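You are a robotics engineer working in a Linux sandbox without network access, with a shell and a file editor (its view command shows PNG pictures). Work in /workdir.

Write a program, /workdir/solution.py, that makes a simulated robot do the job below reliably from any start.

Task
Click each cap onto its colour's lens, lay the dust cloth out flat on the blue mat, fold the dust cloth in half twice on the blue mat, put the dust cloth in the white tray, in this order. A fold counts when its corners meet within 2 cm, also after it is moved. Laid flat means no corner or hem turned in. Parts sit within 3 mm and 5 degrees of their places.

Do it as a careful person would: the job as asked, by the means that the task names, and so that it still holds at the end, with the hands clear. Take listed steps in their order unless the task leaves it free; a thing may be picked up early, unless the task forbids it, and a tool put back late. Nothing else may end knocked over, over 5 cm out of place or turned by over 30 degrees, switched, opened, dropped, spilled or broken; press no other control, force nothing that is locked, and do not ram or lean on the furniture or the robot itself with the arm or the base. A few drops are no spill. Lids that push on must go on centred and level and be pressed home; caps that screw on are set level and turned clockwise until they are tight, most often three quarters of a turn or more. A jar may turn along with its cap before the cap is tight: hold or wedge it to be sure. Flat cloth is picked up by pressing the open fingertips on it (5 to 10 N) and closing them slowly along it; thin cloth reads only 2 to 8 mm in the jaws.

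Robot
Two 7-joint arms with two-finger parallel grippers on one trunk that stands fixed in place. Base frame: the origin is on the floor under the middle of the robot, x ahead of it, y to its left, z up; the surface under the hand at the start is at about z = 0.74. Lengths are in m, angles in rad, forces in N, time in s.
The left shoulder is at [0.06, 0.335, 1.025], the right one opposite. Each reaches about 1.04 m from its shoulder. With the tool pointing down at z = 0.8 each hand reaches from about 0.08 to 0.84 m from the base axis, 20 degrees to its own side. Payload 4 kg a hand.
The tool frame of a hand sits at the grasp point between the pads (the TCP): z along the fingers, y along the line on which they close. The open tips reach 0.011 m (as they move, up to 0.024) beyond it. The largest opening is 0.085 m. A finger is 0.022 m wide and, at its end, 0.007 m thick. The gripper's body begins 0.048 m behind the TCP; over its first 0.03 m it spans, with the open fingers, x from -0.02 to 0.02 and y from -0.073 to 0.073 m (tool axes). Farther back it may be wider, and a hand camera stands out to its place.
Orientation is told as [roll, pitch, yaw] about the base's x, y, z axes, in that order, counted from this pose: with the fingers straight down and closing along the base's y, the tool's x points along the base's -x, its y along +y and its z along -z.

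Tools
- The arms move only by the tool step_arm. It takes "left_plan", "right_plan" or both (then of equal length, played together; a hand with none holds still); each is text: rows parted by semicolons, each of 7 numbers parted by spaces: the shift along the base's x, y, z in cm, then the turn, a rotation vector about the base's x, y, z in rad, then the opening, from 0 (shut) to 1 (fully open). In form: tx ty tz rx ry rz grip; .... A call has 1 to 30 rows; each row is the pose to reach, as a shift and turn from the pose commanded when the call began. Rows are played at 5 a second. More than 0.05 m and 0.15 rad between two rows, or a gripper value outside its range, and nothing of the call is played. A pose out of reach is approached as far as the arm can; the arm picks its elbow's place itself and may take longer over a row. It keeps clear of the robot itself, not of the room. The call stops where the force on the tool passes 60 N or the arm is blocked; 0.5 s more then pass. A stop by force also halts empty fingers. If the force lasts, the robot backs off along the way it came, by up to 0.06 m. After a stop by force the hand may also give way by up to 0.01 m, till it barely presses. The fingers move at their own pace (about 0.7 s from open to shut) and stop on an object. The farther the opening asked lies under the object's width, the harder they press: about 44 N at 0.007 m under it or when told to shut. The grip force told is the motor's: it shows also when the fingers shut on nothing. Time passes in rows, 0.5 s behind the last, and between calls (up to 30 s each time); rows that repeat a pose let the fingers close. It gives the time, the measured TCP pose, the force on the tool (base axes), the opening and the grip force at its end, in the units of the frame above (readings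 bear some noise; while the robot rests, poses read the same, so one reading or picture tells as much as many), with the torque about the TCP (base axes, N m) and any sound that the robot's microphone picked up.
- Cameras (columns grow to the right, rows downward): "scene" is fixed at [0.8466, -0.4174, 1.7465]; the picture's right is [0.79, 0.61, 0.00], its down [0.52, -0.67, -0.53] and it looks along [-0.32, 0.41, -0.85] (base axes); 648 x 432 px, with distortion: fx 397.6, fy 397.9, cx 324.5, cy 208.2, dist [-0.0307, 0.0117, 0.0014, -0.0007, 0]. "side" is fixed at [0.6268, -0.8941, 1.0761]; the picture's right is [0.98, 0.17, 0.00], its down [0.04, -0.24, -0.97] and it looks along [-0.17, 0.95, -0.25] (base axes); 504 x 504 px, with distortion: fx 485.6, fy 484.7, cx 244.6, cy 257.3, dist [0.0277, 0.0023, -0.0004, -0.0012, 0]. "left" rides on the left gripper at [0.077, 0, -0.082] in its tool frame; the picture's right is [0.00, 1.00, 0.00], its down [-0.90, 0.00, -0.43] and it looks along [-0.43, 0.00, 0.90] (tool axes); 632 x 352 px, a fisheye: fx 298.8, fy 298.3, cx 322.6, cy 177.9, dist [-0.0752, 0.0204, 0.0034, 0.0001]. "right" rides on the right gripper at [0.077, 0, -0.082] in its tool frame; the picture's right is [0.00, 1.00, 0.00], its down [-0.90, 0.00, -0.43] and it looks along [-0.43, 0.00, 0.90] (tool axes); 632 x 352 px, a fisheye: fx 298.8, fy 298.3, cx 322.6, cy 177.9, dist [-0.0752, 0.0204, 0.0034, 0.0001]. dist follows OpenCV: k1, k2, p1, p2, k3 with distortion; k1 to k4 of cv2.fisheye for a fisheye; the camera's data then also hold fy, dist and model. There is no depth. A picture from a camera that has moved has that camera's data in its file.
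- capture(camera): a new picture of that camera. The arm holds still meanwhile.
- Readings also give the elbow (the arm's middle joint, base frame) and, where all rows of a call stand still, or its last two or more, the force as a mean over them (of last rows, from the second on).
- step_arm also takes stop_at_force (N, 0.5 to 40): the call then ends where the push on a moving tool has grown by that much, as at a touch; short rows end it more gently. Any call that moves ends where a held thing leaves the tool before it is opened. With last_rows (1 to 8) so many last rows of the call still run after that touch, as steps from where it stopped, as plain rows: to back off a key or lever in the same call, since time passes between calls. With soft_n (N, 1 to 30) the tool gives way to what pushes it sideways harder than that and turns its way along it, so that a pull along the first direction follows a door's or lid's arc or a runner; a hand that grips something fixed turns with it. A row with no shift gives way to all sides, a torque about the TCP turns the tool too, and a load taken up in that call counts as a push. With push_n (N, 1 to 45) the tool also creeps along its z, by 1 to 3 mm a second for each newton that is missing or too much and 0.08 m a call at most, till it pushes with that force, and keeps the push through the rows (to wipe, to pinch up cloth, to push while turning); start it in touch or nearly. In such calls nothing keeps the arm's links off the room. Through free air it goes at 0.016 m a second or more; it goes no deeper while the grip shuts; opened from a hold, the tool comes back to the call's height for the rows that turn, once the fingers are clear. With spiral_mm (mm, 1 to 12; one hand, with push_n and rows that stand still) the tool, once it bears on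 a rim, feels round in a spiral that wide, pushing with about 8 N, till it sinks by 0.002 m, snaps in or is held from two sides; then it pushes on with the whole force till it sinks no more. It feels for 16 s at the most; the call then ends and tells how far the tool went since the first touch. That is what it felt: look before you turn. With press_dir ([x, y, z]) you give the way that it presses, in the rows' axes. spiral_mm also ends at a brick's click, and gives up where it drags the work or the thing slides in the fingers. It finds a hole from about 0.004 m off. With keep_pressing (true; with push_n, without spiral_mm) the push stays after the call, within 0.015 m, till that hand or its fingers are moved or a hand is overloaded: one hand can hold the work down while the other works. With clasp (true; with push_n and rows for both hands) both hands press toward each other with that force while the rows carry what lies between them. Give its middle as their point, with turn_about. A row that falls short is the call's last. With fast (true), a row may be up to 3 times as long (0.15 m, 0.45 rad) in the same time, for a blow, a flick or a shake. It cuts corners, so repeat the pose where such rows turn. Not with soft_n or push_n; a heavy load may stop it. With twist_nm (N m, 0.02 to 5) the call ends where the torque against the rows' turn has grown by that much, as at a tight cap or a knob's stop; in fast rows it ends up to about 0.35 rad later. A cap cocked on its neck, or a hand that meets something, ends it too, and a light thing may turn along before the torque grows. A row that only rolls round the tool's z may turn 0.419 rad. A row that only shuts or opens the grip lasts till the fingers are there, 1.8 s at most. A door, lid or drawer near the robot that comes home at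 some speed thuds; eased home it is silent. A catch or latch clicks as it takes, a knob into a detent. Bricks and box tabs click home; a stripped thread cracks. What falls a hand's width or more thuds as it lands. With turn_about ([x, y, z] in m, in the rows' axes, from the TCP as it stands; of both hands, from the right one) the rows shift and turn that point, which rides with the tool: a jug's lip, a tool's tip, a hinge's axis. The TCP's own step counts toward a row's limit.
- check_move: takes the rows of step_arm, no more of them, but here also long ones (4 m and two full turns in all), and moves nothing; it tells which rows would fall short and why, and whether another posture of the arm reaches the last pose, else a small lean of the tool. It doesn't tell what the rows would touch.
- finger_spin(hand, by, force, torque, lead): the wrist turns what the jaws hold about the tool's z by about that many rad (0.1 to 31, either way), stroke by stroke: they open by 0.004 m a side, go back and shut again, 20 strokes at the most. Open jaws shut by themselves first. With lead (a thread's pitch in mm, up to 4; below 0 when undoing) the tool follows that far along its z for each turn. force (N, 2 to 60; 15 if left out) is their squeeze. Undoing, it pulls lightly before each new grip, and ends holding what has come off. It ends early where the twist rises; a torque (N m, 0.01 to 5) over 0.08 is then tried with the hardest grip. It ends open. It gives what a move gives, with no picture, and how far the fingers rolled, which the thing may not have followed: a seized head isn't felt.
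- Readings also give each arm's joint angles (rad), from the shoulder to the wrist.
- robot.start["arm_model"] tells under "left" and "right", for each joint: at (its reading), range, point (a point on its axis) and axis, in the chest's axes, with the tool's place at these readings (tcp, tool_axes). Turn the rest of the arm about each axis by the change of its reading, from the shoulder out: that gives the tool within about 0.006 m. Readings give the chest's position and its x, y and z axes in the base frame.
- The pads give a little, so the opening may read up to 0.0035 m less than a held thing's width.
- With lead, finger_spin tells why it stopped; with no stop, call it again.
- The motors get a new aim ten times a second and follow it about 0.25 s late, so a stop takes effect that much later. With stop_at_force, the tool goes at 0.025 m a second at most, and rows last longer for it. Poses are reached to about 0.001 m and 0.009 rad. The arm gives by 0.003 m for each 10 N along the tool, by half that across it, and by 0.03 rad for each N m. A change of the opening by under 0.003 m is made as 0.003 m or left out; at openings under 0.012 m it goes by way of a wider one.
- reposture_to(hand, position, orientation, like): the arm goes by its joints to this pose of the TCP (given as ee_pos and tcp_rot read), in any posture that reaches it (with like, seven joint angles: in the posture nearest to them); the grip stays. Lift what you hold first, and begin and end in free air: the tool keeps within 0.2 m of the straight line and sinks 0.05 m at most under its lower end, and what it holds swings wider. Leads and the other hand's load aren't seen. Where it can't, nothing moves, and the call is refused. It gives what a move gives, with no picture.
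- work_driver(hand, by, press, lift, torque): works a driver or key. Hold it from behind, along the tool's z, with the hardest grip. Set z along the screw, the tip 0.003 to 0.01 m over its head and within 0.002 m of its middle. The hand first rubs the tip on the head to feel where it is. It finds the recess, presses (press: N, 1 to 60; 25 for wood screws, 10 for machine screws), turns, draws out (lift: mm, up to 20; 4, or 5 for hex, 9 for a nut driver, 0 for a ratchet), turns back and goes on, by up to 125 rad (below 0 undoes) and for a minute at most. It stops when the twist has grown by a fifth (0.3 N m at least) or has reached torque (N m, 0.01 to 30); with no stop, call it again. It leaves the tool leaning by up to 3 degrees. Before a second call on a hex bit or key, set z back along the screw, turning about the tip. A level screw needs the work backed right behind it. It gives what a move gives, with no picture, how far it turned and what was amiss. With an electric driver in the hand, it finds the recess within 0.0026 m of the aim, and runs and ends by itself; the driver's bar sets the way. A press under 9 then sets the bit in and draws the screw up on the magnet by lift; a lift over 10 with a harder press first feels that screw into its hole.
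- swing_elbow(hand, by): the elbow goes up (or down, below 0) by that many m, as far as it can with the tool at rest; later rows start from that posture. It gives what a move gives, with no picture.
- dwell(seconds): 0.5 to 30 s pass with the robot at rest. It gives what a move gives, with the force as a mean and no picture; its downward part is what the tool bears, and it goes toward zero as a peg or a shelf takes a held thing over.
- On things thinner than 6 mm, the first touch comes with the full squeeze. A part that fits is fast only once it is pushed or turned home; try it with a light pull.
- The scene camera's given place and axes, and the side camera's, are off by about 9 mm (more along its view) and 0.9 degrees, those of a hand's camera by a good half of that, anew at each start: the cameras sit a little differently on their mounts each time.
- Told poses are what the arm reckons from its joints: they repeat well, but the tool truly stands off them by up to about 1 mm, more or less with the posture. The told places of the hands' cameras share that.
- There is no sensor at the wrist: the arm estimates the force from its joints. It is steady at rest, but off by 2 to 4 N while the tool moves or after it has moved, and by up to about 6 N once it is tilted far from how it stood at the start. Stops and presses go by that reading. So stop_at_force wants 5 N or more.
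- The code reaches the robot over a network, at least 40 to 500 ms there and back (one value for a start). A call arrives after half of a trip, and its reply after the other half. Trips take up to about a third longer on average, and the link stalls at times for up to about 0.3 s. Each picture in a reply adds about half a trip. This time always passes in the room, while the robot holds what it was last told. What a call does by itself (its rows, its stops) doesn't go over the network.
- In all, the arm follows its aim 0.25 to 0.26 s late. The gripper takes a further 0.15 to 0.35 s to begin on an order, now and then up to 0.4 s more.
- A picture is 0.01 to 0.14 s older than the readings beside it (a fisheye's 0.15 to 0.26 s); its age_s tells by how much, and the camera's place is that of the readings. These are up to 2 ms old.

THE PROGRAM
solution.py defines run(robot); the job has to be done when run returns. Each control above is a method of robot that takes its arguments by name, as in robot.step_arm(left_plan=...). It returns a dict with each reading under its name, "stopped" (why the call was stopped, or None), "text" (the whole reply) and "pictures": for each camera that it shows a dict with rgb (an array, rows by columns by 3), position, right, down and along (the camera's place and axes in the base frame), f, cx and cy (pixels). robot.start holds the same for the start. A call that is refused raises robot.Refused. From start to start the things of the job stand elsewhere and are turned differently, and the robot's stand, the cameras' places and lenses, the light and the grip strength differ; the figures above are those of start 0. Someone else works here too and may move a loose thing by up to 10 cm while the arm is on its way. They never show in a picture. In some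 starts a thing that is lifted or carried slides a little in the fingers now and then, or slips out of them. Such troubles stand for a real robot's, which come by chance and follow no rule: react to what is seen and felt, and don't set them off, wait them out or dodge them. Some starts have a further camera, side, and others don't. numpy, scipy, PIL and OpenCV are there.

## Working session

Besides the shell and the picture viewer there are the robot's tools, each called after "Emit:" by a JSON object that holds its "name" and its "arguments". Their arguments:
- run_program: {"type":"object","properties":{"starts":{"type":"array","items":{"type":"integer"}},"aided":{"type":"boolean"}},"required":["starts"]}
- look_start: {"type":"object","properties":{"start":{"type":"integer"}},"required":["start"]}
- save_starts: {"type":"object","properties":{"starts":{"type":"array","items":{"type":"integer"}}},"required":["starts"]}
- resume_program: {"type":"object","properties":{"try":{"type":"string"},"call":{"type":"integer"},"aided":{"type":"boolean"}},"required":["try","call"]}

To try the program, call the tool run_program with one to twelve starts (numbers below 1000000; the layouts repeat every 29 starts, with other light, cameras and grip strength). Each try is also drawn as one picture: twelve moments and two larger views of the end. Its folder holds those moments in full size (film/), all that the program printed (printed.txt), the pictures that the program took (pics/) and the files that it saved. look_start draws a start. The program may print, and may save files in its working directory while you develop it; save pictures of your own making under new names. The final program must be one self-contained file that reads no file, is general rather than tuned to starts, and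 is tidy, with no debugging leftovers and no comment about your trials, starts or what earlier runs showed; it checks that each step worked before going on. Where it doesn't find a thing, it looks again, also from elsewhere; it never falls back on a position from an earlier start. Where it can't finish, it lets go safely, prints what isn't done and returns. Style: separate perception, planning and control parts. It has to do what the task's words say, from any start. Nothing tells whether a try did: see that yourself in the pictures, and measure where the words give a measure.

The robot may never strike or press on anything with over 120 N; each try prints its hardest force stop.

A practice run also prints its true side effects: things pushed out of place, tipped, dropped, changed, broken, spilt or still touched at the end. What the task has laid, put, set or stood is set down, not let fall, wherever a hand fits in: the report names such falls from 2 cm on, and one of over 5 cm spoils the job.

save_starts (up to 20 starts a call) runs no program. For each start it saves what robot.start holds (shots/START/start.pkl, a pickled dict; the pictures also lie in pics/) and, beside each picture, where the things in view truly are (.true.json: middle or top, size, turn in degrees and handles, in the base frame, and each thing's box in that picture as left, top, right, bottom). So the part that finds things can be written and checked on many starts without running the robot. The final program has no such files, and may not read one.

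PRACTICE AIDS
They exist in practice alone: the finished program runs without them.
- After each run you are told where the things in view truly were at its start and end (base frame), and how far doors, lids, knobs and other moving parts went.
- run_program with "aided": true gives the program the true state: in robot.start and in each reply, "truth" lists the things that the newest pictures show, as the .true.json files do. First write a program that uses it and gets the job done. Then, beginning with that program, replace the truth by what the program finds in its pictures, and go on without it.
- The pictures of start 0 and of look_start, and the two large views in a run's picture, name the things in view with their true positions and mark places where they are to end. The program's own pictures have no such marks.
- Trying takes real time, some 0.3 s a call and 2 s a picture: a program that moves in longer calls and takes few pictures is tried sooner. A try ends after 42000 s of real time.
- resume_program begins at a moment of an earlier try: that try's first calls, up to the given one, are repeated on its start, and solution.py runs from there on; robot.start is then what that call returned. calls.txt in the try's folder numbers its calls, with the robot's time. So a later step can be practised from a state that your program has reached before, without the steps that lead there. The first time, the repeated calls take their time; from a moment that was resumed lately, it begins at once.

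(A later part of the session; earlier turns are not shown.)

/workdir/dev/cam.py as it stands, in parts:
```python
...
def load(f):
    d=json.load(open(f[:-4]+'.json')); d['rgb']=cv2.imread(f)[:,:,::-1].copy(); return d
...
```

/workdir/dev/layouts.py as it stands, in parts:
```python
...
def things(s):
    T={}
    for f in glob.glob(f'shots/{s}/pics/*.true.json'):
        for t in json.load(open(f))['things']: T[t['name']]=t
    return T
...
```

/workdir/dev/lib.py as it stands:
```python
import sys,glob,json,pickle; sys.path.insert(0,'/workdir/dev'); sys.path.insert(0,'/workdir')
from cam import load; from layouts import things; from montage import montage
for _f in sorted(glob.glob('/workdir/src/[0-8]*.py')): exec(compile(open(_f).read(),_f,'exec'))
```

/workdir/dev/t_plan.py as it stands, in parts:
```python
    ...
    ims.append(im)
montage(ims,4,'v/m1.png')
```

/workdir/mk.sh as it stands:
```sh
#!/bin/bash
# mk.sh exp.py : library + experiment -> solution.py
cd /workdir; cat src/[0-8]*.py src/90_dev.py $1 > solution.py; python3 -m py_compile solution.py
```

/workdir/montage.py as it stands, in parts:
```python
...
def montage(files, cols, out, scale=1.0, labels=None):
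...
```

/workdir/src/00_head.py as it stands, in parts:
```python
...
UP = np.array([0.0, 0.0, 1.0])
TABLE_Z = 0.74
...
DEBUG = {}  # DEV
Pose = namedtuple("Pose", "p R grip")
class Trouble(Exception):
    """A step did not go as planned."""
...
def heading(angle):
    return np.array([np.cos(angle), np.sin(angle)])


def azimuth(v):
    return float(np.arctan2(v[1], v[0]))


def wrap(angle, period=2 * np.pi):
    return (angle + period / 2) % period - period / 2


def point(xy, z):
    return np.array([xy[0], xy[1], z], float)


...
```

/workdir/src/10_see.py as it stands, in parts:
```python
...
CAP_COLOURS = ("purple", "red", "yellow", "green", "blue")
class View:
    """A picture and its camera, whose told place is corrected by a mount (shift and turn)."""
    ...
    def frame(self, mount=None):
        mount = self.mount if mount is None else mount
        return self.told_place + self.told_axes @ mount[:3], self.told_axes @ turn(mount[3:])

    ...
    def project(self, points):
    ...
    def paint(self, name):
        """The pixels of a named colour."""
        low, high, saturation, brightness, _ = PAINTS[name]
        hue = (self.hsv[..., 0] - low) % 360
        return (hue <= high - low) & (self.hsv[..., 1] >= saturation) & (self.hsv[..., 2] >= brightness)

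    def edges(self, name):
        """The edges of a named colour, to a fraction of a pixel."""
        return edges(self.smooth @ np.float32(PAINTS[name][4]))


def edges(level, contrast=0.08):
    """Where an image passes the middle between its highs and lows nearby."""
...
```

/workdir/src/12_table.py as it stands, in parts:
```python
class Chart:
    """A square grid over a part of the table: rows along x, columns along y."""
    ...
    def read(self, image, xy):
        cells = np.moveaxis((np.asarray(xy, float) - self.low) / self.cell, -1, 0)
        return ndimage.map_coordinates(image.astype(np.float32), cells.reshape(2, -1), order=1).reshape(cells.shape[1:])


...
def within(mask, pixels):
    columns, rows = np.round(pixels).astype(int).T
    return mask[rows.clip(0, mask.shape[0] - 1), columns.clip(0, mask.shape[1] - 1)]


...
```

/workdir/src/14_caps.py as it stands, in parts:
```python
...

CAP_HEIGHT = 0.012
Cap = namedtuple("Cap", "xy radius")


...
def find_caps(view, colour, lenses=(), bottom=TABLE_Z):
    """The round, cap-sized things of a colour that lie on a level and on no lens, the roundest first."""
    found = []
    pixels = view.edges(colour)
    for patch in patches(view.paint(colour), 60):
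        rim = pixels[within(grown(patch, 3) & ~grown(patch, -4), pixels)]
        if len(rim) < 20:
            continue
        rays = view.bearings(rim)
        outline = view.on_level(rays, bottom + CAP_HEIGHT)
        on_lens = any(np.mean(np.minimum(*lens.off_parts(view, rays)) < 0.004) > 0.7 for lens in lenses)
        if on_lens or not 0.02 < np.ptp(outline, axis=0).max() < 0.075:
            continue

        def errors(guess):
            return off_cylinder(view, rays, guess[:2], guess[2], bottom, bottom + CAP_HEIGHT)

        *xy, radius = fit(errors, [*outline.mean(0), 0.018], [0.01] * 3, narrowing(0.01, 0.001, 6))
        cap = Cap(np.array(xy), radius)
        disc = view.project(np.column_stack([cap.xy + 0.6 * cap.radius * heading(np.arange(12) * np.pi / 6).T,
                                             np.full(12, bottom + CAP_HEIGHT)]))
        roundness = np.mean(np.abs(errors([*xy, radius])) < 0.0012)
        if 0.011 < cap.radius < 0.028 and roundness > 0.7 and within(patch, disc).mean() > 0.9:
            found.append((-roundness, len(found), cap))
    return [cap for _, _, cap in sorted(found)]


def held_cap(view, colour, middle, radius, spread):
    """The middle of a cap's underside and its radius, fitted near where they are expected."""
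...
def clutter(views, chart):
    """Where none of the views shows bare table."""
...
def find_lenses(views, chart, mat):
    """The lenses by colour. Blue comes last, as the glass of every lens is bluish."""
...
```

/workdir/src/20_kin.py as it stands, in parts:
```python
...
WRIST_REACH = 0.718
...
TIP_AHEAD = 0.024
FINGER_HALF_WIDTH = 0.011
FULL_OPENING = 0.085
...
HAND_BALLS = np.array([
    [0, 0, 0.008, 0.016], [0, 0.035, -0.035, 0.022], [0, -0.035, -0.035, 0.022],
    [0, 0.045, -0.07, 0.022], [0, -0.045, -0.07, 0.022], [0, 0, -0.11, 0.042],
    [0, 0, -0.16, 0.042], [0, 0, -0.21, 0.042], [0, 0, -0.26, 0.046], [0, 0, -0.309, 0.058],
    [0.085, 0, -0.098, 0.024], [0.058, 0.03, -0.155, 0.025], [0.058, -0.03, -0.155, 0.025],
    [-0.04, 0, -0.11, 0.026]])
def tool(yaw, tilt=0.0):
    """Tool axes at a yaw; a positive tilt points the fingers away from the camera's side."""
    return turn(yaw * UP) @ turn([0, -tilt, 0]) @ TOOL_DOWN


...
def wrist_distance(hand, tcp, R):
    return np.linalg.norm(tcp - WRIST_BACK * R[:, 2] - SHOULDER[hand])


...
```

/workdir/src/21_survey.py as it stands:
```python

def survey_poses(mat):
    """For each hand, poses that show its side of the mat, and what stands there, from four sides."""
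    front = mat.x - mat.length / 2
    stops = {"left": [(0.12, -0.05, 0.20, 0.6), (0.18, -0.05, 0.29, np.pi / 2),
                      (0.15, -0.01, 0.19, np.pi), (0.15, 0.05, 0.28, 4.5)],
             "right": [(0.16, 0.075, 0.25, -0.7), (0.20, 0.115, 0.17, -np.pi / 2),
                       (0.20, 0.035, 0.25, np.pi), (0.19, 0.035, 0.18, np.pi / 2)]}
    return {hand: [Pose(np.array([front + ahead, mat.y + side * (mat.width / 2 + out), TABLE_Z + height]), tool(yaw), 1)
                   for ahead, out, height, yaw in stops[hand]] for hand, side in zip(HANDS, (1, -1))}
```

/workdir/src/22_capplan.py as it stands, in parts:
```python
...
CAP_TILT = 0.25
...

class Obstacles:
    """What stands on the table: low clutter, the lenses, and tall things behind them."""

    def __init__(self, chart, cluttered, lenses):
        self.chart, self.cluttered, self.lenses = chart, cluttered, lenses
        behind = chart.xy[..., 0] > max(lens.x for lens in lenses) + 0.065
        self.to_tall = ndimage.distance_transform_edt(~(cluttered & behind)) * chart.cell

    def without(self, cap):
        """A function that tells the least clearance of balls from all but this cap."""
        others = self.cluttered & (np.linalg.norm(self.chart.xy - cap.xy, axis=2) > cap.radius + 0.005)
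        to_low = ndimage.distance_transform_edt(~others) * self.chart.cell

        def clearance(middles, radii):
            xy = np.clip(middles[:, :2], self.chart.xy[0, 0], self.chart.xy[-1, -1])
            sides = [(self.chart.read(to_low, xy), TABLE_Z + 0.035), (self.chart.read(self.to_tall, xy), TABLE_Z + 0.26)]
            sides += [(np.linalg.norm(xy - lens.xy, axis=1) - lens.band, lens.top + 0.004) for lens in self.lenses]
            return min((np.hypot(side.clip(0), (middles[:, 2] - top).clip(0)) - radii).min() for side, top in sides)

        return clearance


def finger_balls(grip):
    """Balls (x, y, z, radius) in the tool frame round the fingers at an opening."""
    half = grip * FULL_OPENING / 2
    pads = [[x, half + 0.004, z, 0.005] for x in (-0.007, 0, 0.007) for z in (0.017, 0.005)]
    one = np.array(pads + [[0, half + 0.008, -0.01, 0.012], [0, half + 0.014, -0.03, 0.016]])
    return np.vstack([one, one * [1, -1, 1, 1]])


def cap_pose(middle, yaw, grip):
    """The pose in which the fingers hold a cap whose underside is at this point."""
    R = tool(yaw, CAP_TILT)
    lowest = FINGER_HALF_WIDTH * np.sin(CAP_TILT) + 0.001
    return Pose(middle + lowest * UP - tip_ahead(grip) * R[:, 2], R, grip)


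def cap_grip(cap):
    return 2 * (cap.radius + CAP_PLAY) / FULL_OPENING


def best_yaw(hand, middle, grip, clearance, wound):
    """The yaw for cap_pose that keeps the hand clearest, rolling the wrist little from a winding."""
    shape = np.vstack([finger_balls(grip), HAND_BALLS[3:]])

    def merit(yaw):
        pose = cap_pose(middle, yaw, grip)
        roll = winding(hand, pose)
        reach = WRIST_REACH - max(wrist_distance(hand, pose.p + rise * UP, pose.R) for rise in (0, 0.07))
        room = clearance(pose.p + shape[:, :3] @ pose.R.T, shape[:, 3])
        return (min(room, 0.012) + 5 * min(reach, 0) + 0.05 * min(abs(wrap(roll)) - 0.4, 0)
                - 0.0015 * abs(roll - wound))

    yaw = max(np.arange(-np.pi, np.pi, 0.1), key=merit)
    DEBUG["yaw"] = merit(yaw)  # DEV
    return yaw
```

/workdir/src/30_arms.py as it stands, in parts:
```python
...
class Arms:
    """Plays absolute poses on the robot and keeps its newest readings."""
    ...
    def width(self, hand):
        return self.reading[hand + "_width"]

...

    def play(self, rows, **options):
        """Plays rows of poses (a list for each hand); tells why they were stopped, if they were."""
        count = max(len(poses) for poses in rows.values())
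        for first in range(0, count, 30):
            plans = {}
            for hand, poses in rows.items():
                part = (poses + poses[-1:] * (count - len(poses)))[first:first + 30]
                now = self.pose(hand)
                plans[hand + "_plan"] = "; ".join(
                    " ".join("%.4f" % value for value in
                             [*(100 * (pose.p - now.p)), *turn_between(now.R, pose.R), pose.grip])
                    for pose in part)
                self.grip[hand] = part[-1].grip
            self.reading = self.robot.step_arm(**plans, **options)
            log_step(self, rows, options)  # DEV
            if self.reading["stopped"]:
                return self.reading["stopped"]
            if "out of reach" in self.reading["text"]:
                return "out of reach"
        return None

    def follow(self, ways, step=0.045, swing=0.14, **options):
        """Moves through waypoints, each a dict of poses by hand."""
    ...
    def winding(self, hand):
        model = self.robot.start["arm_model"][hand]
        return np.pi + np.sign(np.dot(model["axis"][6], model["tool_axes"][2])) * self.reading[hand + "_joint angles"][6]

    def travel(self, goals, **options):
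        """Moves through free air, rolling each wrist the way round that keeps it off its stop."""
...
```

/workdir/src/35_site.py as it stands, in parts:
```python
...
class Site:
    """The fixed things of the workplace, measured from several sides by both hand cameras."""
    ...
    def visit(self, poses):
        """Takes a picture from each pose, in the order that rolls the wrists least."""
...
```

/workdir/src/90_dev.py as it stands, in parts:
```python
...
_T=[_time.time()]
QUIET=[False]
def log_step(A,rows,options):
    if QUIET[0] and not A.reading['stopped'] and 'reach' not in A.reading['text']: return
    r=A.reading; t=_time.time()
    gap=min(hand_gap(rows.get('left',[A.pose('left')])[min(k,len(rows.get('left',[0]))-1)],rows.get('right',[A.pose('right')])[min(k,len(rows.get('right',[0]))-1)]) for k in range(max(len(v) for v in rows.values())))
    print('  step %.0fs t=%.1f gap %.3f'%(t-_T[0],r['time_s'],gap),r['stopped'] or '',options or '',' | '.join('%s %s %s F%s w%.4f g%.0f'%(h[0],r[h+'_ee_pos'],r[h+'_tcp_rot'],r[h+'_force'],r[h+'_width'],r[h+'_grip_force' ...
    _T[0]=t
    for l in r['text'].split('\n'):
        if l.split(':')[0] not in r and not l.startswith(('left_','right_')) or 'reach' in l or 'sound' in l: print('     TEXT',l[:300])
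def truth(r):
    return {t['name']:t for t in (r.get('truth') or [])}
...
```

Emit:
{"name": "resume_program", "arguments": {"try": "043_start0", "call": 31, "aided": true}}

```text
start 0: the program ran to its end; ended at 53 s after 7 calls; force stops 0; side effects: none; picture: runs/044_start0/film.png
truly, at the start (base frame, m): purple lens cap middle [0.678, -0.304, 0.746], turned -99.0 degrees; red lens cap middle [0.549, -0.31, 0.746], turned -93.0 degrees; yellow lens cap middle [0.474, -0.306, 0.746], turned -72.0 degrees; green lens cap middle [0.754, -0.298, 0.746], turned -80.0 degrees; blue lens cap middle [0.472, -0.378, 0.746], turned 99.0 degrees; dust cloth middle [0.632, 0.123, 0.751], its own corners [[0.472, -0.053, 0.743], [0.631, -0.012, 0.743], [0.796, 0.29, 0.761], [0.654, 0.249, 0.743]], 39% lying open; blue mat top [0.675, 0.09, 0.742], turned -90.0 degrees; white tray top [0.618, 0.49, 0.744], turned -83.0 degrees; chamber cover middle [0.58, -0.47, 0.757], turned -90.0 degrees; scrap tray middle [0.72, -0.47, 0.751], turned -90.0 degrees
truly, at the end (base frame, m): purple lens cap middle [0.503, -0.22, 0.776], turned -134.0 degrees; red lens cap middle [0.549, -0.31, 0.746], turned -93.0 degrees; yellow lens cap middle [0.474, -0.306, 0.746], turned -72.0 degrees; green lens cap middle [0.754, -0.298, 0.746], turned -80.0 degrees; blue lens cap middle [0.472, -0.378, 0.746], turned 99.0 degrees; dust cloth middle [0.632, 0.123, 0.751], its own corners [[0.472, -0.053, 0.743], [0.631, -0.012, 0.743], [0.796, 0.29, 0.761], [0.654, 0.249, 0.743]], 39% lying open; blue mat top [0.675, 0.09, 0.742], turned -90.0 degrees; white tray top [0.618, 0.49, 0.744], turned -83.0 degrees; chamber cover middle [0.58, -0.47, 0.757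], turned -90.0 degrees; white tray middle [0.618, 0.49, 0.755], turned -83.0 degrees; scrap tray middle [0.72, -0.47, 0.751], turned -90.0 degrees; microscope leaflet middle [0.901, -0.39, 0.873], turned 90.0 degrees
[ 0.2 -1.4 -0.6]
  step 56s t=46.7 gap 0.557 stopped in row 5 (right hand): it sank and bears again, or is held from two sides; the commanded pose is now the measured one {'push_n': 25, 'press_dir': [0, 0, -1], 'spiral_mm': 4} r [0.4978, -0.2255, 0.7962] [0.0, -0.258, 0.756] F[0.2, -0.2, -4.7] w0.0281 g44
 sank [-0.0016  0.0001 -0.011 ]
78, -0.2255, 0.7962]
right_tcp_rot: [0.0, -0.258, 0.756]
right_force: [0.2, -0.2, -4.7]
right_mean force: [-2.09, -0.24, 6.38]
right_ft_torque: [0.47, -0.06, 0.03]
right_width: 0.0281
right_grip_force: 43.9
right_joint angles: [0.194, 0.595, 0.091, 2.061, -0.644, 0.34, -1.915]
right_elbow: [0.2931, -0.2899, 1.373]
right joints allow a turn about the tool's z of: [1.571, -6.283]
the right tool went since the first touch: [-0.0016, 0.0002, -0.0079]
chest position: [0.0002, 0.0002, 1.0249]
chest axes: [[1.0, 0.0, -0.0001], [0.0, 1.0, 0.0], [0.0001, 0.0, 1.0]]
heard: snap
stopped in row 5 (right hand): it sank and bears again, or is held from two sides; the commanded pose is now the measured one
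 true ([0.503, -0.22, 0.776], 0)
  step 5s t=49.8 gap 0.562   r [0.4987, -0.2252, 0.7967] [0.002, -0.258, 0.756] F[0.6, -1.7, -0.8] w0.0429 g0
  step 1s t=50.8 gap 0.552   r [0.4972, -0.2262, 0.8262] [0.002, -0.26, 0.754] F[0.2, -1.3, 0.7] w0.0429 g0
 true ([0.503, -0.22, 0.776], 0)
```

```bash
cd /workdir && python3 - <<'E'
s=open('src/14_caps.py').read()
s+='''
def agreed_cap(views, colour, lenses):
    """The cap that most of the views show at one place; of equals, the one seen last."""
    sightings = [cap for view in views[::-1] for cap in find_caps(view, colour, lenses)]
    if not sightings:
        return None
    alike = max(([other for other in sightings if np.linalg.norm(other.xy - cap.xy) < 0.008] for cap in sightings), key=len)
    return Cap(np.median([cap.xy for cap in alike], 0), np.median([cap.radius for cap in alike]))


def cap_seat(view, colour, lens):
    """Whether a lens, seen from near by and aslant, is "bare" or has its cap "proud" or "home"."""
    painted = view.paint(colour)
    facing = azimuth(view.frame()[0][:2] - lens.xy)

    def upright(angle, heights):
        return within(painted, view.project([point(lens.xy + lens.band * heading(facing + angle), lens.shoulder + height)
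                                             for height in heights]))

    heights = np.arange(0.004, 0.03, 0.0005)
    rise = heights[0] + 0.0005 * np.median([upright(np.pi + angle, heights).sum() for angle in (-0.3, 0, 0.3)])
    closed = min(upright(angle, np.arange(-0.002, 0.008, 0.0005)).mean() for angle in (-0.9, 0, 0.9))
    DEBUG["seat"] = "rise %.1f closed %.2f" % (1000 * rise, closed)  # DEV
    if rise < CAP_HEIGHT - 0.004:
        return "bare"
    return "home" if rise < CAP_HEIGHT + 0.0035 and closed > 0.85 else "proud"

'''
s=s.replace("        cap = Cap(np.array(xy), radius)\n","        cap = Cap(np.array(xy), radius + EDGE_SHADE)\n").replace("CAP_HEIGHT = 0.012\n","CAP_HEIGHT = 0.012\nEDGE_SHADE = 0.001\n")
open('src/14_caps.py','w').write(s)
s=open('src/22_capplan.py').read()
a=s.index('class Obstacles'); b=s.index('        def clearance(')
s=s[:a]+'''class Obstacles:
    """What stands on the table besides the caps: low clutter, the lenses, and tall things behind them."""

    def __init__(self, chart, cluttered, lenses, caps):
        self.chart, self.lenses = chart, lenses
        for cap in caps:
            cluttered = cluttered & (np.linalg.norm(chart.xy - cap.xy, axis=2) > cap.radius + 0.005)
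        behind = chart.xy[..., 0] > max(lens.x for lens in lenses) + 0.065
        self.to_low = ndimage.distance_transform_edt(~cluttered) * chart.cell
        self.to_tall = ndimage.distance_transform_edt(~(cluttered & behind)) * chart.cell

    def clearance(self, middles, radii, caps):
        """The least clearance of some balls from these things and some caps."""
        xy = middles[:, :2]
        charted = np.clip(xy, self.chart.xy[0, 0], self.chart.xy[-1, -1])
        sides = [(self.chart.read(self.to_low, charted), TABLE_Z + 0.035),
                 (self.chart.read(self.to_tall, charted), TABLE_Z + 0.26)]
        sides += [(np.linalg.norm(xy - lens.xy, axis=1) - lens.band, lens.top + 0.004) for lens in self.lenses]
        sides += [(np.linalg.norm(xy - cap.xy, axis=1) - cap.radius, TABLE_Z + 0.02) for cap in caps]
        return min((np.hypot(side.clip(0), (middles[:, 2] - top).clip(0)) - radii).min() for side, top in sides)


'''+s[s.index('def finger_balls'):]
a=s.index('def best_yaw')
s=s[:a]+'''def best_yaw(hand, middle, grip, clearance, wound):
    """The yaw for cap_pose that keeps the hand clear and in reach, rolling the wrist little from a winding."""
    shape = np.vstack([finger_balls(grip), HAND_BALLS[3:]])

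    def merit(yaw):
        pose = cap_pose(middle, yaw, grip)
        roll = winding(hand, pose)
        reach = WRIST_REACH - wrist_distance(hand, point(pose.p, TABLE_Z + 0.1), pose.R)
        room = clearance(pose.p + shape[:, :3] @ pose.R.T, shape[:, 3])
        return (min(room, 0.008) + 5 * min(reach, 0) + 0.05 * min(abs(wrap(roll)) - 0.45, 0)
                - 0.001 * abs(roll - wound))

    yaw = max(np.arange(-np.pi, np.pi, 0.1), key=merit)
    DEBUG["yaw"] = "yaw %.1f merit %.0f" % (yaw, 1000 * merit(yaw))  # DEV
    return yaw

'''
open('src/22_capplan.py','w').write(s)
s=open('src/21_survey.py').read()
s+='''
def search_poses(mat, near):
    """Poses from which the right hand looks for a lost thing: round a place first, then farther afield."""
    front = mat.x - mat.length / 2
    side = mat.y - mat.width / 2
    places = [near, near, (front + 0.2, side - 0.1), (front + 0.1, side - 0.3), (front + 0.15, side + 0.1)]
    yaws = [-np.pi / 2, np.pi / 2, np.pi, -np.pi / 2, -np.pi / 2]
    return [Pose(np.array([np.clip(x, front, front + 0.2), y, TABLE_Z + 0.24]), tool(yaw), 1) for (x, y), yaw in zip(places, yaws)]

'''
open('src/21_survey.py','w').write(s)
s=open('src/30_arms.py').read()
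s=s.replace('''    def play(self, rows''','''    def heard_snap(self):
        return any(line.startswith("heard") and ("snap" in line or "click" in line)
                   for line in self.reading["text"].splitlines())

    def play(self, rows''')
open('src/30_arms.py','w').write(s)
E
cat > src/40_capjob.py <<'E'

# ---------------------------------------------------------------------------
# Control: the caps
# ---------------------------------------------------------------------------

DOWNWARD = [0, 0, -1]


class Capping:
    """The right hand puts each cap on its lens."""

    hand = "right"

    def __init__(self, arms, site):
        self.arms, self.mat = arms, site.mats[self.hand]
        front, side = self.mat.x - self.mat.length / 2, self.mat.y - self.mat.width / 2
        chart = Chart((front - 0.03, side - 0.4), (front + 0.44, side + 0.03), 0.002)
        views = site.views[self.hand][1:]
        self.lenses = find_lenses(views, chart, self.mat)
        if len(self.lenses) < len(CAP_COLOURS):
            site.visit({self.hand: search_poses(self.mat, (front + 0.1, side - 0.05))[:3]})
            self.lenses = {**find_lenses(site.views[self.hand][-3:], chart, self.mat), **self.lenses}
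        if not self.lenses:
            raise Trouble("the lenses are not in sight")
        lenses = list(self.lenses.values())
        self.caps = {colour: cap for colour in CAP_COLOURS if (cap := agreed_cap(views, colour, lenses))}
        self.obstacles = Obstacles(chart, clutter(views, chart) & (chart.xy[..., 0] > front), lenses, self.caps.values())
        self.carry_z = max(lens.top for lens in lenses) + 0.018

    def cap_all(self):
        """Gives the colours that are left undone."""
        return [colour for colour in CAP_COLOURS if colour not in self.lenses or not self.cap(colour)]

    def cap(self, colour):
        for _ in range(8):
            try:
                if self.put_on(colour, *self.pick(colour)):
                    return True
            except Trouble as trouble:
                print(f"{colour} cap: {trouble}")
                self.rise()
        return False

    def move(self, pose, **options):
        return self.arms.follow([{self.hand: pose}], **options)

    def look(self):
        return self.arms.look(self.hand)[0]

    def rise(self):
        now = self.arms.pose(self.hand)
        self.move(now._replace(p=point(now.p, max(now.p[2], self.carry_z + TIP_AHEAD + 0.003))))

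    def yaw_for(self, colour, middle, grip):
        others = [cap for name, cap in self.caps.items() if name != colour]
        return best_yaw(self.hand, middle, grip, lambda *shape: self.obstacles.clearance(*shape, others),
                        self.arms.winding(self.hand))

    def search(self, colour):
        """Looks from above, and from several places, for a cap that is not where it was."""
        near = self.caps.pop(colour).xy if colour in self.caps else self.lenses[colour].xy
        poses = search_poses(self.mat, near)
        poses[:2] = sorted(poses[:2], key=lambda pose: abs(winding(self.hand, pose) - self.arms.winding(self.hand)))
        for pose in poses:
            self.arms.travel({self.hand: pose})
            view = self.look()
            self.caps.update({name: found[0] for name in [*self.caps, colour]
                              if (found := find_caps(view, name, self.lenses.values()))})
            if colour in self.caps:
                return
        raise Trouble("it is not in sight")

    def pick(self, colour):
        """Takes a cap from the table; gives the middle of its underside in the tool frame, and its radius."""
        if colour not in self.caps:
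            self.search(colour)
        cap = self.caps[colour]
        grip = cap_grip(cap)
        yaw = self.yaw_for(colour, point(cap.xy, TABLE_Z), grip)
        log(colour, cap, DEBUG["yaw"])  # DEV
        self.arms.travel({self.hand: cap_pose(point(cap.xy, self.carry_z), yaw, grip)})
        seen = [found for found in find_caps(self.look(), colour, self.lenses.values())
                if np.linalg.norm(found.xy - cap.xy) < 0.012]
        held = seen and self.grasp(colour, seen[0], yaw)
        self.rise()
        if not held:
            self.search(colour)
            raise Trouble("it had been moved")
        return held

    def grasp(self, colour, cap, yaw):
        """Lowers the open fingers round a cap and shuts them if it is still there."""
        grip, middle = cap_grip(cap), point(cap.xy, TABLE_Z)
        down = cap_pose(middle, yaw, 2 * cap.radius / FULL_OPENING)._replace(grip=grip)
        self.move(down._replace(p=down.p + 0.025 * UP))
        self.move(down, stop_at_force=8)
        middle[2] += max(0, self.arms.pose(self.hand).p[2] - down.p[2] - 0.001)
        there = held_cap(self.look(), colour, middle, cap.radius, [0.004, 0.004, 1e-5, 0.002])
        if not there or np.linalg.norm(there[0] - middle) > 0.005:
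            return None
        self.move(self.arms.pose(self.hand)._replace(grip=0))
        held = held_cap(self.look(), colour, middle, cap.radius, [0.004, 0.004, 1e-5, 0.002])
        pose = self.arms.pose(self.hand)
        log(" grasp", middle, there, held, self.arms.width(self.hand))  # DEV
        if held and abs(self.arms.width(self.hand) - 2 * cap.radius) < 0.005:
            return (held[0] - pose.p) @ pose.R, held[1]
        self.move(pose._replace(grip=grip))
        return None

    def put_on(self, colour, offset, radius):
        """Carries the held cap to its lens and presses it on; tells whether it is home."""
        lens = self.lenses[colour]
        grip = cap_grip(Cap(lens.xy, lens.band))
        yaw = self.yaw_for(colour, point(lens.xy, lens.top + 0.015), grip)
        R = tool(yaw, CAP_TILT)
        self.arms.travel({self.hand: Pose(point(lens.xy, self.carry_z) - R @ offset, R, 0)})
        view, pose = self.look(), self.arms.pose(self.hand)
        held = self.arms.width(self.hand) > radius and held_cap(
            view, colour, pose.p + pose.R @ offset, radius, [0.004, 0.004, 0.004, 1e-5])
        if not held:
            self.let_go(colour, grip)
            self.search(colour)
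            raise Trouble("it slipped out of the fingers")
        slid = (held[0] - pose.p) @ pose.R - offset
        log(" carry", DEBUG["yaw"], "slid", slid, DEBUG["held"], self.arms.width(self.hand))  # DEV
        offset = offset + (slid if np.linalg.norm(slid) > 0.0015 else 0)
        for force in (30, 40):
            self.move(Pose(point(lens.xy, lens.top + 0.003) - R @ offset, R, 0))
            self.arms.play({self.hand: [self.arms.pose(self.hand)] * 5}, push_n=force, press_dir=DOWNWARD, spiral_mm=4)
            snapped = self.arms.heard_snap()
            depth = lens.top - (self.arms.pose(self.hand).p + R @ offset)[2]
            log(" push", snapped, "depth %.4f" % depth, [l[-45:] for l in self.arms.reading["text"].splitlines() if "went since" in l], str(self.arms.reading["stopped"])[30:75])  # DEV
            if snapped or depth > 0.005:
                break
        else:
            self.put_back(colour, offset, grip)
            raise Trouble("it did not find its seat")
        self.let_go(colour, grip)
        seat = cap_seat(self.look(), colour, lens)
        log(" seat", seat, DEBUG["seat"], true_cap(self.arms, colour))  # DEV
        if seat == "bare":
            self.search(colour)
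            raise Trouble("it fell off the lens")
        self.caps.pop(colour)
        return snapped or self.press_home(colour, yaw)

    def let_go(self, colour, grip):
        self.move(self.arms.pose(self.hand)._replace(grip=grip))
        now = self.arms.pose(self.hand)
        self.move(now._replace(p=point(now.p, max(now.p[2], self.lenses[colour].top + 0.05))))
        self.rise()

    def put_back(self, colour, offset, grip):
        """Sets the held cap down where it was taken from, which levels it again."""
        self.rise()
        middle = point(self.caps[colour].xy, TABLE_Z)
        R = tool(self.yaw_for(colour, middle, grip), CAP_TILT)
        self.arms.travel({self.hand: Pose(point(middle, self.carry_z) - R @ offset, R, 0)})
        self.move(Pose(middle + 0.02 * UP - R @ offset, R, 0))
        self.move(Pose(middle - 0.004 * UP - R @ offset, R, 0), stop_at_force=8)
        self.move(self.arms.pose(self.hand)._replace(grip=grip))

    def press_home(self, colour, yaw):
        """Presses on the middle of a cap with the shut fingertips; tells whether it is home."""
        lens = self.lenses[colour]
        R = tool(yaw, CAP_TILT)
        for _ in range(2):
            above = Pose(point(lens.xy, lens.shoulder + CAP_HEIGHT + 0.012) - TIP_AHEAD * R[:, 2] - FINGER_HALF_WIDTH * R[:, 0], R, 0)
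            self.move(self.arms.pose(self.hand)._replace(grip=0))
            self.move(above)
            self.arms.play({self.hand: [above] * 20}, push_n=45, press_dir=DOWNWARD)
            snapped = self.arms.heard_snap()
            self.move(above)
            self.let_go(colour, 1)
            seat = cap_seat(self.look(), colour, lens)
            log(" press", snapped, seat, DEBUG["seat"], true_cap(self.arms, colour))  # DEV
            if snapped or seat != "proud":
                break
        return snapped or seat == "home"

E
cat >> src/90_dev.py <<'E'

np.set_printoptions(precision=4,suppress=True,legacy='1.25')
def _fmt(a):
    if isinstance(a,(float,np.floating)): return '%.4f'%a
    if isinstance(a,np.ndarray): return '['+' '.join('%.0f'%(1000*x) if abs(x)>0.02 else '%.1f'%(1000*x) for x in a.ravel())+']'
    if isinstance(a,(tuple,list)): return '('+' '.join(_fmt(x) for x in a)+')'
    return str(a)
_LOG=[None]
def log(*a):
    if _LOG[0] is None: _LOG[0]=open('log.txt','w')
    _LOG[0].write(' '.join(_fmt(x) for x in a)+'\n'); _LOG[0].flush()
def true_cap(A,c):
    t=truth(A.reading).get(c+' lens cap'); return t and (np.array(t['centre']),t['tilt'])
E
python3 - <<'E'
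s=open('/workdir/src/90_dev.py').read()
a=s.index('def log_step'); b=s.index('def truth')
s=s[:a]+'''def log_step(A,rows,options):
    r=A.reading; odd=[l[:150] for l in r['text'].split('\\n') if 'out of reach' in l or l.startswith('heard') and 'snap' not in l]
    if QUIET[0] and not odd and (not r['stopped'] or 'spiral_mm' in options): return
    log('  STEP t=%.1f'%r['time_s'],(r['stopped'] or '')[:110],odd or '',' | '.join('%s %s F%s w%.4f'%(h[0],r[h+'_ee_pos'],r[h+'_force'],r[h+'_width']) for h in rows))
'''+s[b:]
s=s.replace('QUIET=[False]','QUIET=[True]')
open('/workdir/src/90_dev.py','w').write(s)
E
cat > exp/c3.py <<'E'
def run(robot):
    A=Arms(robot); S=Site(A); print('undone',Capping(A,S).cap_all())
E
./mk.sh exp/c3.py
```

```text
(no output)
```

Emit:
{"name": "run_program", "arguments": {"starts": [1,7,16,11], "aided": true}}

```text
start 1: the program ran to its end; ended at 294 s after 216 calls; force stops 0; side effects: none; picture: runs/045_start1/film.png
truly, at the start (base frame, m): purple lens cap middle [0.628, -0.434, 0.746], turned 169.0 degrees; red lens cap middle [0.605, -0.488, 0.746], turned 172.0 degrees; yellow lens cap middle [0.453, -0.407, 0.746], turned 108.0 degrees; green lens cap middle [0.717, -0.48, 0.746], turned 87.0 degrees; blue lens cap middle [0.522, -0.451, 0.746], turned 7.0 degrees; dust cloth middle [0.711, -0.026, 0.751], its own corners [[0.548, -0.199, 0.743], [0.708, -0.161, 0.743], [0.881, 0.137, 0.761], [0.736, 0.1, 0.743]], 39% lying open; blue mat top [0.675, -0.06, 0.742], turned -90.0 degrees; white tray top [0.643, 0.329, 0.744], turned -85.0 degrees; chamber cover middle [0.58, -0.62, 0.757], turned -90.0 degrees
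truly, at the end (base frame, m): purple lens cap middle [0.503, -0.37, 0.776], turned -151.0 degrees; red lens cap middle [0.555, -0.37, 0.782], turned -159.0 degrees; yellow lens cap middle [0.611, -0.37, 0.79], turned 94.0 degrees; green lens cap middle [0.717, -0.48, 0.746], turned 87.0 degrees; blue lens cap middle [0.522, -0.451, 0.746], turned 7.0 degrees; dust cloth middle [0.711, -0.026, 0.751], its own corners [[0.548, -0.199, 0.743], [0.708, -0.161, 0.743], [0.881, 0.137, 0.761], [0.736, 0.1, 0.743]], 39% lying open; blue mat top [0.675, -0.06, 0.742], turned -90.0 degrees; white tray top [0.643, 0.329, 0.744], turned -85.0 degrees; chamber cover middle [0.58, -0.62, 0.757], turned -90.0 degrees; white tray middle [0.643, 0.329, 0.755], turned -85.0 degrees; scrap tray middle [0.72, -0.62, 0.751], turned -90.0 degrees; microscope leaflet middle [0.901, -0.54, 0.873], turned 90.0 degrees
green cap: it had been moved
green cap: it had been moved
green cap: it had been moved
green cap: it had been moved
green cap: it had been moved
green cap: it had been moved
green cap: it had been moved
green cap: it had been moved
blue cap: it had been moved
blue cap: it had been moved
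blue cap: it had been moved
blue cap: it had been moved
blue cap: it had been moved
blue cap: it had been moved
blue cap: it had been moved
blue cap: it had been moved
undone ['green', 'blue']

start 7: the program ran to its end; ended at 191 s after 182 calls; force stops 0; side effects: none; picture: runs/045_start7/film.png
truly, at the start (base frame, m): purple lens cap middle [0.68, -0.535, 0.746], turned -69.0 degrees; red lens cap middle [0.608, -0.531, 0.746], turned 180.0 degrees; yellow lens cap middle [0.454, -0.494, 0.746], turned 151.0 degrees; green lens cap middle [0.766, -0.503, 0.746], turned -88.0 degrees; blue lens cap middle [0.524, -0.535, 0.746], turned -81.0 degrees; dust cloth middle [0.64, -0.094, 0.751], its own corners [[0.561, -0.318, 0.743], [0.692, -0.219, 0.743], [0.725, 0.125, 0.762], [0.61, 0.031, 0.743]], 39% lying open; blue mat top [0.675, -0.11, 0.742], turned -90.0 degrees; white tray top [0.675, 0.291, 0.744], turned -87.0 degrees; chamber cover middle [0.58, -0.67, 0.757], turned -90.0 degrees; scrap tray middle [0.72, -0.67, 0.751], turned -90.0 degrees
truly, at the end (base frame, m): purple lens cap middle [0.503, -0.42, 0.776], turned -55.0 degrees; red lens cap middle [0.608, -0.531, 0.746], turned 180.0 degrees; yellow lens cap middle [0.611, -0.42, 0.79], turned 176.0 degrees; green lens cap middle [0.67, -0.42, 0.778], turned -91.0 degrees; blue lens cap middle [0.733, -0.42, 0.786], turned -30.0 degrees; dust cloth middle [0.64, -0.094, 0.751], its own corners [[0.561, -0.318, 0.743], [0.692, -0.219, 0.743], [0.725, 0.125, 0.762], [0.61, 0.031, 0.743]], 39% lying open; blue mat top [0.675, -0.11, 0.742], turned -90.0 degrees; white tray top [0.675, 0.291, 0.744], turned -87.0 degrees; microscope leaflet middle [0.901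, -0.59, 0.873], turned 90.0 degrees; scrap tray middle [0.72, -0.67, 0.751], turned -90.0 degrees; chamber cover middle [0.58, -0.67, 0.757], turned -90.0 degrees; white tray middle [0.675, 0.291, 0.755], turned -87.0 degrees; eyepiece cover middle [1.075, -0.53, 0.746], turned 90.0 degrees; cage eyepiece middle [1.16, -0.463, 0.766], turned 90.0 degrees; draw tube middle [1.16, -0.525, 0.773], turned 90.0 degrees; yellow patch plug middle [1.137, -0.243, 0.746], turned 90.0 degrees
red cap: it had been moved
red cap: it had been moved
red cap: it had been moved
red cap: it had been moved
red cap: it had been moved
red cap: it had been moved
red cap: it had been moved
red cap: it had been moved
undone ['red']

start 16: the program ran to its end; ended at 421 s after 338 calls; force stops 0; side effects: none; picture: runs/045_start16/film.png
truly, at the start (base frame, m): purple lens cap middle [0.706, -0.499, 0.746], turned -89.0 degrees; red lens cap middle [0.452, -0.415, 0.746], turned -119.0 degrees; yellow lens cap middle [0.492, -0.471, 0.746], turned -95.0 degrees; green lens cap middle [0.705, -0.439, 0.746], turned -173.0 degrees; blue lens cap middle [0.552, -0.482, 0.746], turned 83.0 degrees; dust cloth middle [0.701, -0.036, 0.751], its own corners [[0.581, -0.241, 0.743], [0.729, -0.167, 0.743], [0.83, 0.16, 0.762], [0.697, 0.092, 0.743]], 38% lying open; blue mat top [0.675, -0.06, 0.742], turned -90.0 degrees; white tray top [0.58, 0.315, 0.744], turned -90.0 degrees; chamber cover middle [0.58, -0.62, 0.757], turned -90.0 degrees; white tray middle [0.58, 0.315, 0.755], turned -90.0 degrees; scrap tray middle [0.72, -0.62, 0.751], turned -90.0 degrees
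truly, at the end (base frame, m): purple lens cap middle [0.503, -0.37, 0.776], turned -66.0 degrees; red lens cap middle [0.555, -0.37, 0.782], turned -129.0 degrees; yellow lens cap middle [0.611, -0.37, 0.79], turned -49.0 degrees; green lens cap middle [0.705, -0.439, 0.746], turned -173.0 degrees; blue lens cap middle [0.733, -0.37, 0.787], turned 145.0 degrees; dust cloth middle [0.701, -0.036, 0.751], its own corners [[0.581, -0.241, 0.743], [0.729, -0.167, 0.743], [0.83, 0.16, 0.762], [0.697, 0.092, 0.743]], 38% lying open; blue mat top [0.675, -0.06, 0.742], turned -90.0 degrees; white tray top [0.58, 0.315, 0.744], turned -90.0 degrees; white tray middle [0.58, 0.315, 0.755], turned -90.0 degrees
yellow cap: it had been moved
yellow cap: it had been moved
yellow cap: it had been moved
yellow cap: it had been moved
yellow cap: it had been moved
yellow cap: it had been moved
yellow cap: it had been moved
green cap: it had been moved
green cap: it had been moved
green cap: it had been moved
green cap: it had been moved
green cap: it had been moved
green cap: it had been moved
green cap: it had been moved
green cap: it had been moved
blue cap: it had been moved
blue cap: it had been moved
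blue cap: it had been moved
blue cap: it had been moved
blue cap: it had been moved
blue cap: it is not in sight
blue cap: it is not in sight
undone ['green', 'blue']

start 11: the program ran to its end; ended at 243 s after 200 calls; force stops 0; side effects: none; picture: runs/045_start11/film.png
truly, at the start (base frame, m): purple lens cap middle [0.668, -0.382, 0.746], turned -58.0 degrees; red lens cap middle [0.583, -0.361, 0.746], turned -135.0 degrees; yellow lens cap middle [0.457, -0.303, 0.746], turned 86.0 degrees; green lens cap middle [0.515, -0.344, 0.746], turned 5.0 degrees; blue lens cap middle [0.478, -0.424, 0.746], turned -132.0 degrees; dust cloth middle [0.643, 0.032, 0.751], its own corners [[0.534, -0.18, 0.743], [0.676, -0.097, 0.743], [0.76, 0.236, 0.761], [0.631, 0.159, 0.743]], 38% lying open; blue mat top [0.675, 0.04, 0.742], turned -90.0 degrees; white tray top [0.603, 0.418, 0.744], turned -91.0 degrees; chamber cover middle [0.58, -0.52, 0.757], turned -90.0 degrees; scrap tray middle [0.72, -0.52, 0.751], turned -90.0 degrees; white tray middle [0.603, 0.418, 0.755], turned -91.0 degrees
truly, at the end (base frame, m): purple lens cap middle [0.503, -0.27, 0.776], turned -37.0 degrees; red lens cap middle [0.555, -0.27, 0.782], turned -130.0 degrees; yellow lens cap middle [0.611, -0.27, 0.79], turned 65.0 degrees; green lens cap middle [0.515, -0.344, 0.746], turned 5.0 degrees; blue lens cap middle [0.733, -0.27, 0.786], turned -49.0 degrees; dust cloth middle [0.643, 0.032, 0.751], its own corners [[0.534, -0.18, 0.743], [0.676, -0.097, 0.743], [0.76, 0.236, 0.761], [0.631, 0.159, 0.743]], 38% lying open; blue mat top [0.675, 0.04, 0.742], turned -90.0 degrees; white tray top [0.603, 0.418, 0.744], turned -91.0 degrees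; microscope leaflet middle [0.901, -0.44, 0.873], turned 90.0 degrees; scrap tray middle [0.72, -0.52, 0.751], turned -90.0 degrees; white tray middle [0.603, 0.418, 0.755], turned -91.0 degrees; chamber cover middle [0.58, -0.52, 0.757], turned -90.0 degrees; eyepiece cover middle [1.075, -0.38, 0.746], turned 90.0 degrees; cage eyepiece middle [1.16, -0.313, 0.766], turned 90.0 degrees; draw tube middle [1.16, -0.375, 0.773], turned 90.0 degrees; yellow patch plug middle [1.137, -0.093, 0.746], turned 90.0 degrees
green cap: it had been moved
green cap: it had been moved
green cap: it had been moved
green cap: it had been moved
green cap: it had been moved
green cap: it had been moved
green cap: it had been moved
green cap: it had been moved
undone ['green']
```

```bash
cd /workdir && for s in 1 7 16 11; do echo == $s; awk '{k=substr($0,1,22); if(c[k]++<2) print}' runs/045_start$s/log.txt | cut -c1-150 | head -34; done
```

```text
== 1
purple ([626 -433] 0.0141) yaw -1.4 merit 7
 grasp [626 -433 740] ([626 -433 740] 0.0138) ([625 -433 740] 0.0140) 0.0279
 carry yaw -0.7 merit 8 slid [-2.7 1.3 3.4] (201 0.8806) 0.0279
 push False depth 0.0178 (nce the first touch: [0.0006, 0.001, -0.0142])  it sank and bears again, or is held from two
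 seat proud rise 14.0 closed 0.80 ([503 -370 777] 0)
 press True proud rise 12.0 closed 0.00 ([503 -370 776] 0)
red ([604 -488] 0.0160) yaw -1.2 merit 8
 grasp [604 -488 740] ([604 -488 740] 0.0154) ([603 -488 740] 0.0153) 0.0319
 carry yaw -0.7 merit 8 slid [0.4 0.9 -0.3] (243 0.7613) 0.0319
 push True depth 0.0148 (ince the first touch: [0.0, -0.0004, -0.0064])  it sank and bears again, or is held from two
 seat home rise 12.0 closed 1.00 ([555 -370 782] 0)
yellow ([451 -406] 0.0182) yaw -2.2 merit 7
 grasp [452 -406 740] ([452 -406 740] 0.0176) ([450 -405 740] 0.0171) 0.0359
 carry yaw -2.4 merit 8 slid [1.6 0.2 -2.4] (335 0.6597) 0.0359
 push True depth 0.0193 (ce the first touch: [0.0015, 0.0012, -0.0188])  it sank and bears again, or is held from two
 seat home rise 12.0 closed 1.00 ([611 -370 790] 0)
green ([716 -480] 0.0199) yaw -1.8 merit 7
green ([716 -480] 0.0199) yaw -1.3 merit 8
green ([716 -480] 0.0200) yaw -1.3 merit 8
green ([716 -480] 0.0201) yaw -1.3 merit 8
blue ([520 -451] 0.0220) yaw -1.1 merit 8
blue ([521 -450] 0.0223) yaw -1.1 merit 8
blue ([521 -450] 0.0223) yaw -1.1 merit 8
blue ([521 -451] 0.0223) yaw -1.1 merit 8
== 7
purple ([680 -535] 0.0140) yaw -0.9 merit 8
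 grasp [679 -534 740] ([679 -534 740] 0.0133) ([681 -535 740] 0.0133) 0.0281
 carry yaw -0.7 merit 8 slid [0.8 0.1 0.1] (231 0.7792) 0.0281
 push False depth 0.0075 (e the first touch: [-0.0008, 0.0002, -0.0065])  it sank and bears again, or is held from two
 seat home rise 13.5 closed 0.90 ([503 -420 777] 0)
 press True home rise 11.5 closed 1.00 ([503 -420 776] 0)
red ([608 -531] 0.0161) yaw -1.4 merit 8
red ([608 -531] 0.0163) yaw -1.3 merit 8
red ([608 -531] 0.0163) yaw -1.3 merit 8
red ([608 -531] 0.0162) yaw -1.3 merit 8
red ([608 -531] 0.0162) yaw -1.3 merit 8
yellow ([454 -494] 0.0180) yaw -1.2 merit 8
 grasp [454 -493 740] ([454 -494 740] 0.0173) ([454 -493 740] 0.0172) 0.0359
 carry yaw -0.7 merit 7 slid [0.1 0.1 -1.0] (309 0.6731) 0.0359
 push True depth 0.0145 (ce the first touch: [-0.001, 0.0007, -0.0122])  it sank and bears again, or is held from two
 seat home rise 11.5 closed 1.00 ([611 -420 790] 0)
green ([767 -504] 0.0195) yaw -0.6 merit 6
 grasp [766 -503 740] ([766 -503 740] 0.0191) ([767 -503 740] 0.0191) 0.0397
 carry yaw -0.6 merit 8 slid [0.2 -0.2 3.1] (263 0.8783) 0.0397
 push True depth 0.0174 (ce the first touch: [-0.0009, 0.0006, -0.014])  it sank and bears again, or is held from two
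 seat proud rise 11.5 closed 0.00 ([670 -420 778] 0)
blue ([523 -535] 0.0220) yaw -1.6 merit 7
 grasp [524 -535 740] ([524 -534 740] 0.0213) ([524 -535 740] 0.0214) 0.0440
 push False depth 0.0120 (e the first touch: [-0.0003, 0.0001, -0.0094])  it sank and bears again, or is held from two
 seat proud rise 12.5 closed 0.00 ([733 -420 787] 0)
 press True proud rise 11.5 closed 0.00 ([733 -420 786] 0)
== 16
purple ([707 -500] 0.0139) yaw -1.0 merit 8
 grasp [707 -499 740] ([707 -500 740] 0.0135) ([708 -499 740] 0.0134) 0.0282
 carry yaw -0.6 merit 8 slid [-0.6 0.3 -0.1] (176 0.9261) 0.0282
 push False depth 0.0078 ( the first touch: [-0.0006, -0.0006, -0.0062])  it sank and bears again, or is held from two
 seat proud rise 14.5 closed 0.35 ([503 -370 777] 0)
 press True proud rise 12.5 closed 0.00 ([503 -370 776] 0)
red ([453 -414] 0.0159) yaw -0.2 merit 7
 grasp [453 -415 740] ([453 -415 740] 0.0155) ([453 -415 740] 0.0154) 0.0320
 carry yaw -0.4 merit 8 slid [0.9 0.7 -1.3] (255 0.6471) 0.0320
 push True depth 0.0087 (nce the first touch: [-0.001, 0.0002, -0.008])  it sank and bears again, or is held from two
 seat proud rise 12.5 closed 0.00 ([555 -370 782] 0)
yellow ([493 -471] 0.0182) yaw -1.2 merit 7
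yellow ([493 -471] 0.0192) yaw -1.1 merit 7
yellow ([494 -471] 0.0190) yaw -1.1 merit 6
 grasp [493 -471 740] ([493 -471 740] 0.0176) ([494 -472 740] 0.0175) 0.0355
 carry yaw 1.4 merit 8 slid [1.7 0.3 -1.4] (411 0.5985) 0.0355
 push True depth 0.0083 (e the first touch: [-0.0005, -0.001, -0.0078])  it sank and bears again, or is held from two
 seat home rise 11.5 closed 1.00 ([611 -370 790] 0)
green ([707 -439] 0.0205) yaw 1.7 merit 8
green ([707 -439] 0.0200) yaw -1.3 merit 8
blue ([553 -482] 0.0217) yaw -1.8 merit 7
blue ([553 -482] 0.0223) yaw -1.8 merit 7
blue ([554 -482] 0.0223) yaw -1.8 merit 7
blue ([554 -482] 0.0223) yaw -1.8 merit 7
blue ([553 -482] 0.0222) yaw -1.8 merit 7
 grasp [553 -481 740] ([554 -482 740] 0.0217) ([554 -482 740] 0.0215) 0.0435
 carry yaw -0.7 merit 7 slid [-0.9 -0.9 1.0] (362 0.6906) 0.0435
 push False depth 0.0091 (e the first touch: [-0.0024, 0.0005, -0.0074])  it sank and bears again, or is held from two
 seat proud rise 11.0 closed 0.00 ([733 -370 787] 0)
 press False proud rise 10.0 closed 0.00 ([733 -370 787] 0)
 press False proud rise 10.0 closed 0.00 ([733 -370 787] 0)
blue ([748 -359] 0.0259) yaw 0.8 merit -6
== 11
purple ([668 -384] 0.0140) yaw -0.6 merit 8
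 grasp [668 -382 740] ([668 -382 740] 0.0134) ([668 -383 740] 0.0133) 0.0277
 carry yaw -0.2 merit 8 slid [0.2 -0.2 -0.8] (223 0.7937) 0.0277
 push False depth 0.0270 (e the first touch: [-0.0013, 0.0004, -0.0188])  it sank and bears again, or is held from two
 seat home rise 13.5 closed 1.00 ([503 -270 777] 0)
 press True proud rise 12.0 closed 0.85 ([503 -270 776] 0)
red ([583 -362] 0.0162) yaw -0.4 merit 8
 grasp [582 -361 740] ([583 -361 740] 0.0154) ([583 -362 740] 0.0152) 0.0315
 carry yaw -0.3 merit 8 slid [0.7 0.1 -0.7] (332 0.6114) 0.0315
 push False depth 0.0087 ( the first touch: [-0.0004, -0.0007, -0.0004]) 
 seat proud rise 13.5 closed 0.70 ([555 -270 783] 0)
 press True proud rise 11.5 closed 0.05 ([555 -270 782] 0)
yellow ([457 -304] 0.0183) yaw -0.0 merit 7
 grasp [457 -304 740] ([457 -304 740] 0.0176) ([457 -304 740] 0.0170) 0.0361
 carry yaw -0.3 merit 8 slid [1.2 0.2 -3.5] (414 0.5580) 0.0361
 push False depth 0.0106 (e the first touch: [-0.0007, 0.0004, -0.0095])  it sank and bears again, or is held from two
 seat proud rise 13.0 closed 0.80 ([611 -270 791] 0)
 press True home rise 11.5 closed 1.00 ([611 -270 790] 0)
green ([515 -345] 0.0201) yaw -1.2 merit 7
green ([515 -345] 0.0202) yaw -1.3 merit 8
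blue ([477 -425] 0.0219) yaw -2.0 merit 7
 grasp [478 -424 740] ([478 -424 740] 0.0214) ([480 -425 740] 0.0213) 0.0441
 carry yaw -0.7 merit 7 slid [1.9 -1.0 -3.8] (506 0.4348) 0.0437
 push False depth 0.0178 (ince the first touch: [0.0, -0.0008, -0.0178])  it sank and bears again, or is held from two
 seat proud rise 12.0 closed 0.00 ([733 -270 787] 0)
```

```bash
cd /workdir && cat > dev/t_hover.py <<'E'
from lib import *
# show hover pictures in which a cap near the middle is not found
ims=[]
for s,c in ((1,'green'),(1,'blue'),(7,'red'),(16,'green'),(11,'green'),(16,'yellow')):
    xy=np.array(things(s)[c+' lens cap']['centre'])
    for f in sorted(glob.glob(f'runs/045_start{s}/pics/*right.png')):
        v=View(load(f),np.zeros(6)); uv=v.project(xy); d=np.linalg.norm(v.frame()[0]-xy)
        if d<0.2 and abs(uv[0]-322)<15 and d>0.15:
            lo=(uv-50).astype(int); im=cv2.resize(v.rgb[lo[1]:lo[1]+100,lo[0]:lo[0]+100,::-1],None,fx=2.4,fy=2.4,interpolation=cv2.INTER_CUBIC)
            for p in ((v.edges(c)-lo+0.5)*2.4).astype(int):
                if 0<=p.min() and p.max()<240: im[p[1],p[0]]=255
            ims.append(im); break
for s,xyz in ((7,[0.67,-0.42,0.778]),(7,[0.733,-0.42,0.786]),(16,[0.555,-0.37,0.782]),(16,[0.733,-0.37,0.787]),(1,[0.503,-0.37,0.776]),(11,[0.611,-0.27,0.79])):
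    best=None
    for f in sorted(glob.glob(f'runs/045_start{s}/pics/*right.png')):
        v=View(load(f),np.zeros(6)); uv=v.project(xyz); d=np.linalg.norm(v.frame()[0]-xyz)
        if d<0.175 and abs(uv[0]-322)<12: best=(v,uv)
    v,uv=best; lo=(uv-60).astype(int); ims.append(cv2.resize(v.rgb[lo[1]:lo[1]+120,lo[0]:lo[0]+120,::-1],None,fx=2,fy=2,interpolation=cv2.INTER_CUBIC))
montage(ims,6,'v/m1.png')
E
python3 dev/t_hover.py; grep -n STEP runs/045*/log.txt | cut -c1-200 | head
```

```text
(no output)
```

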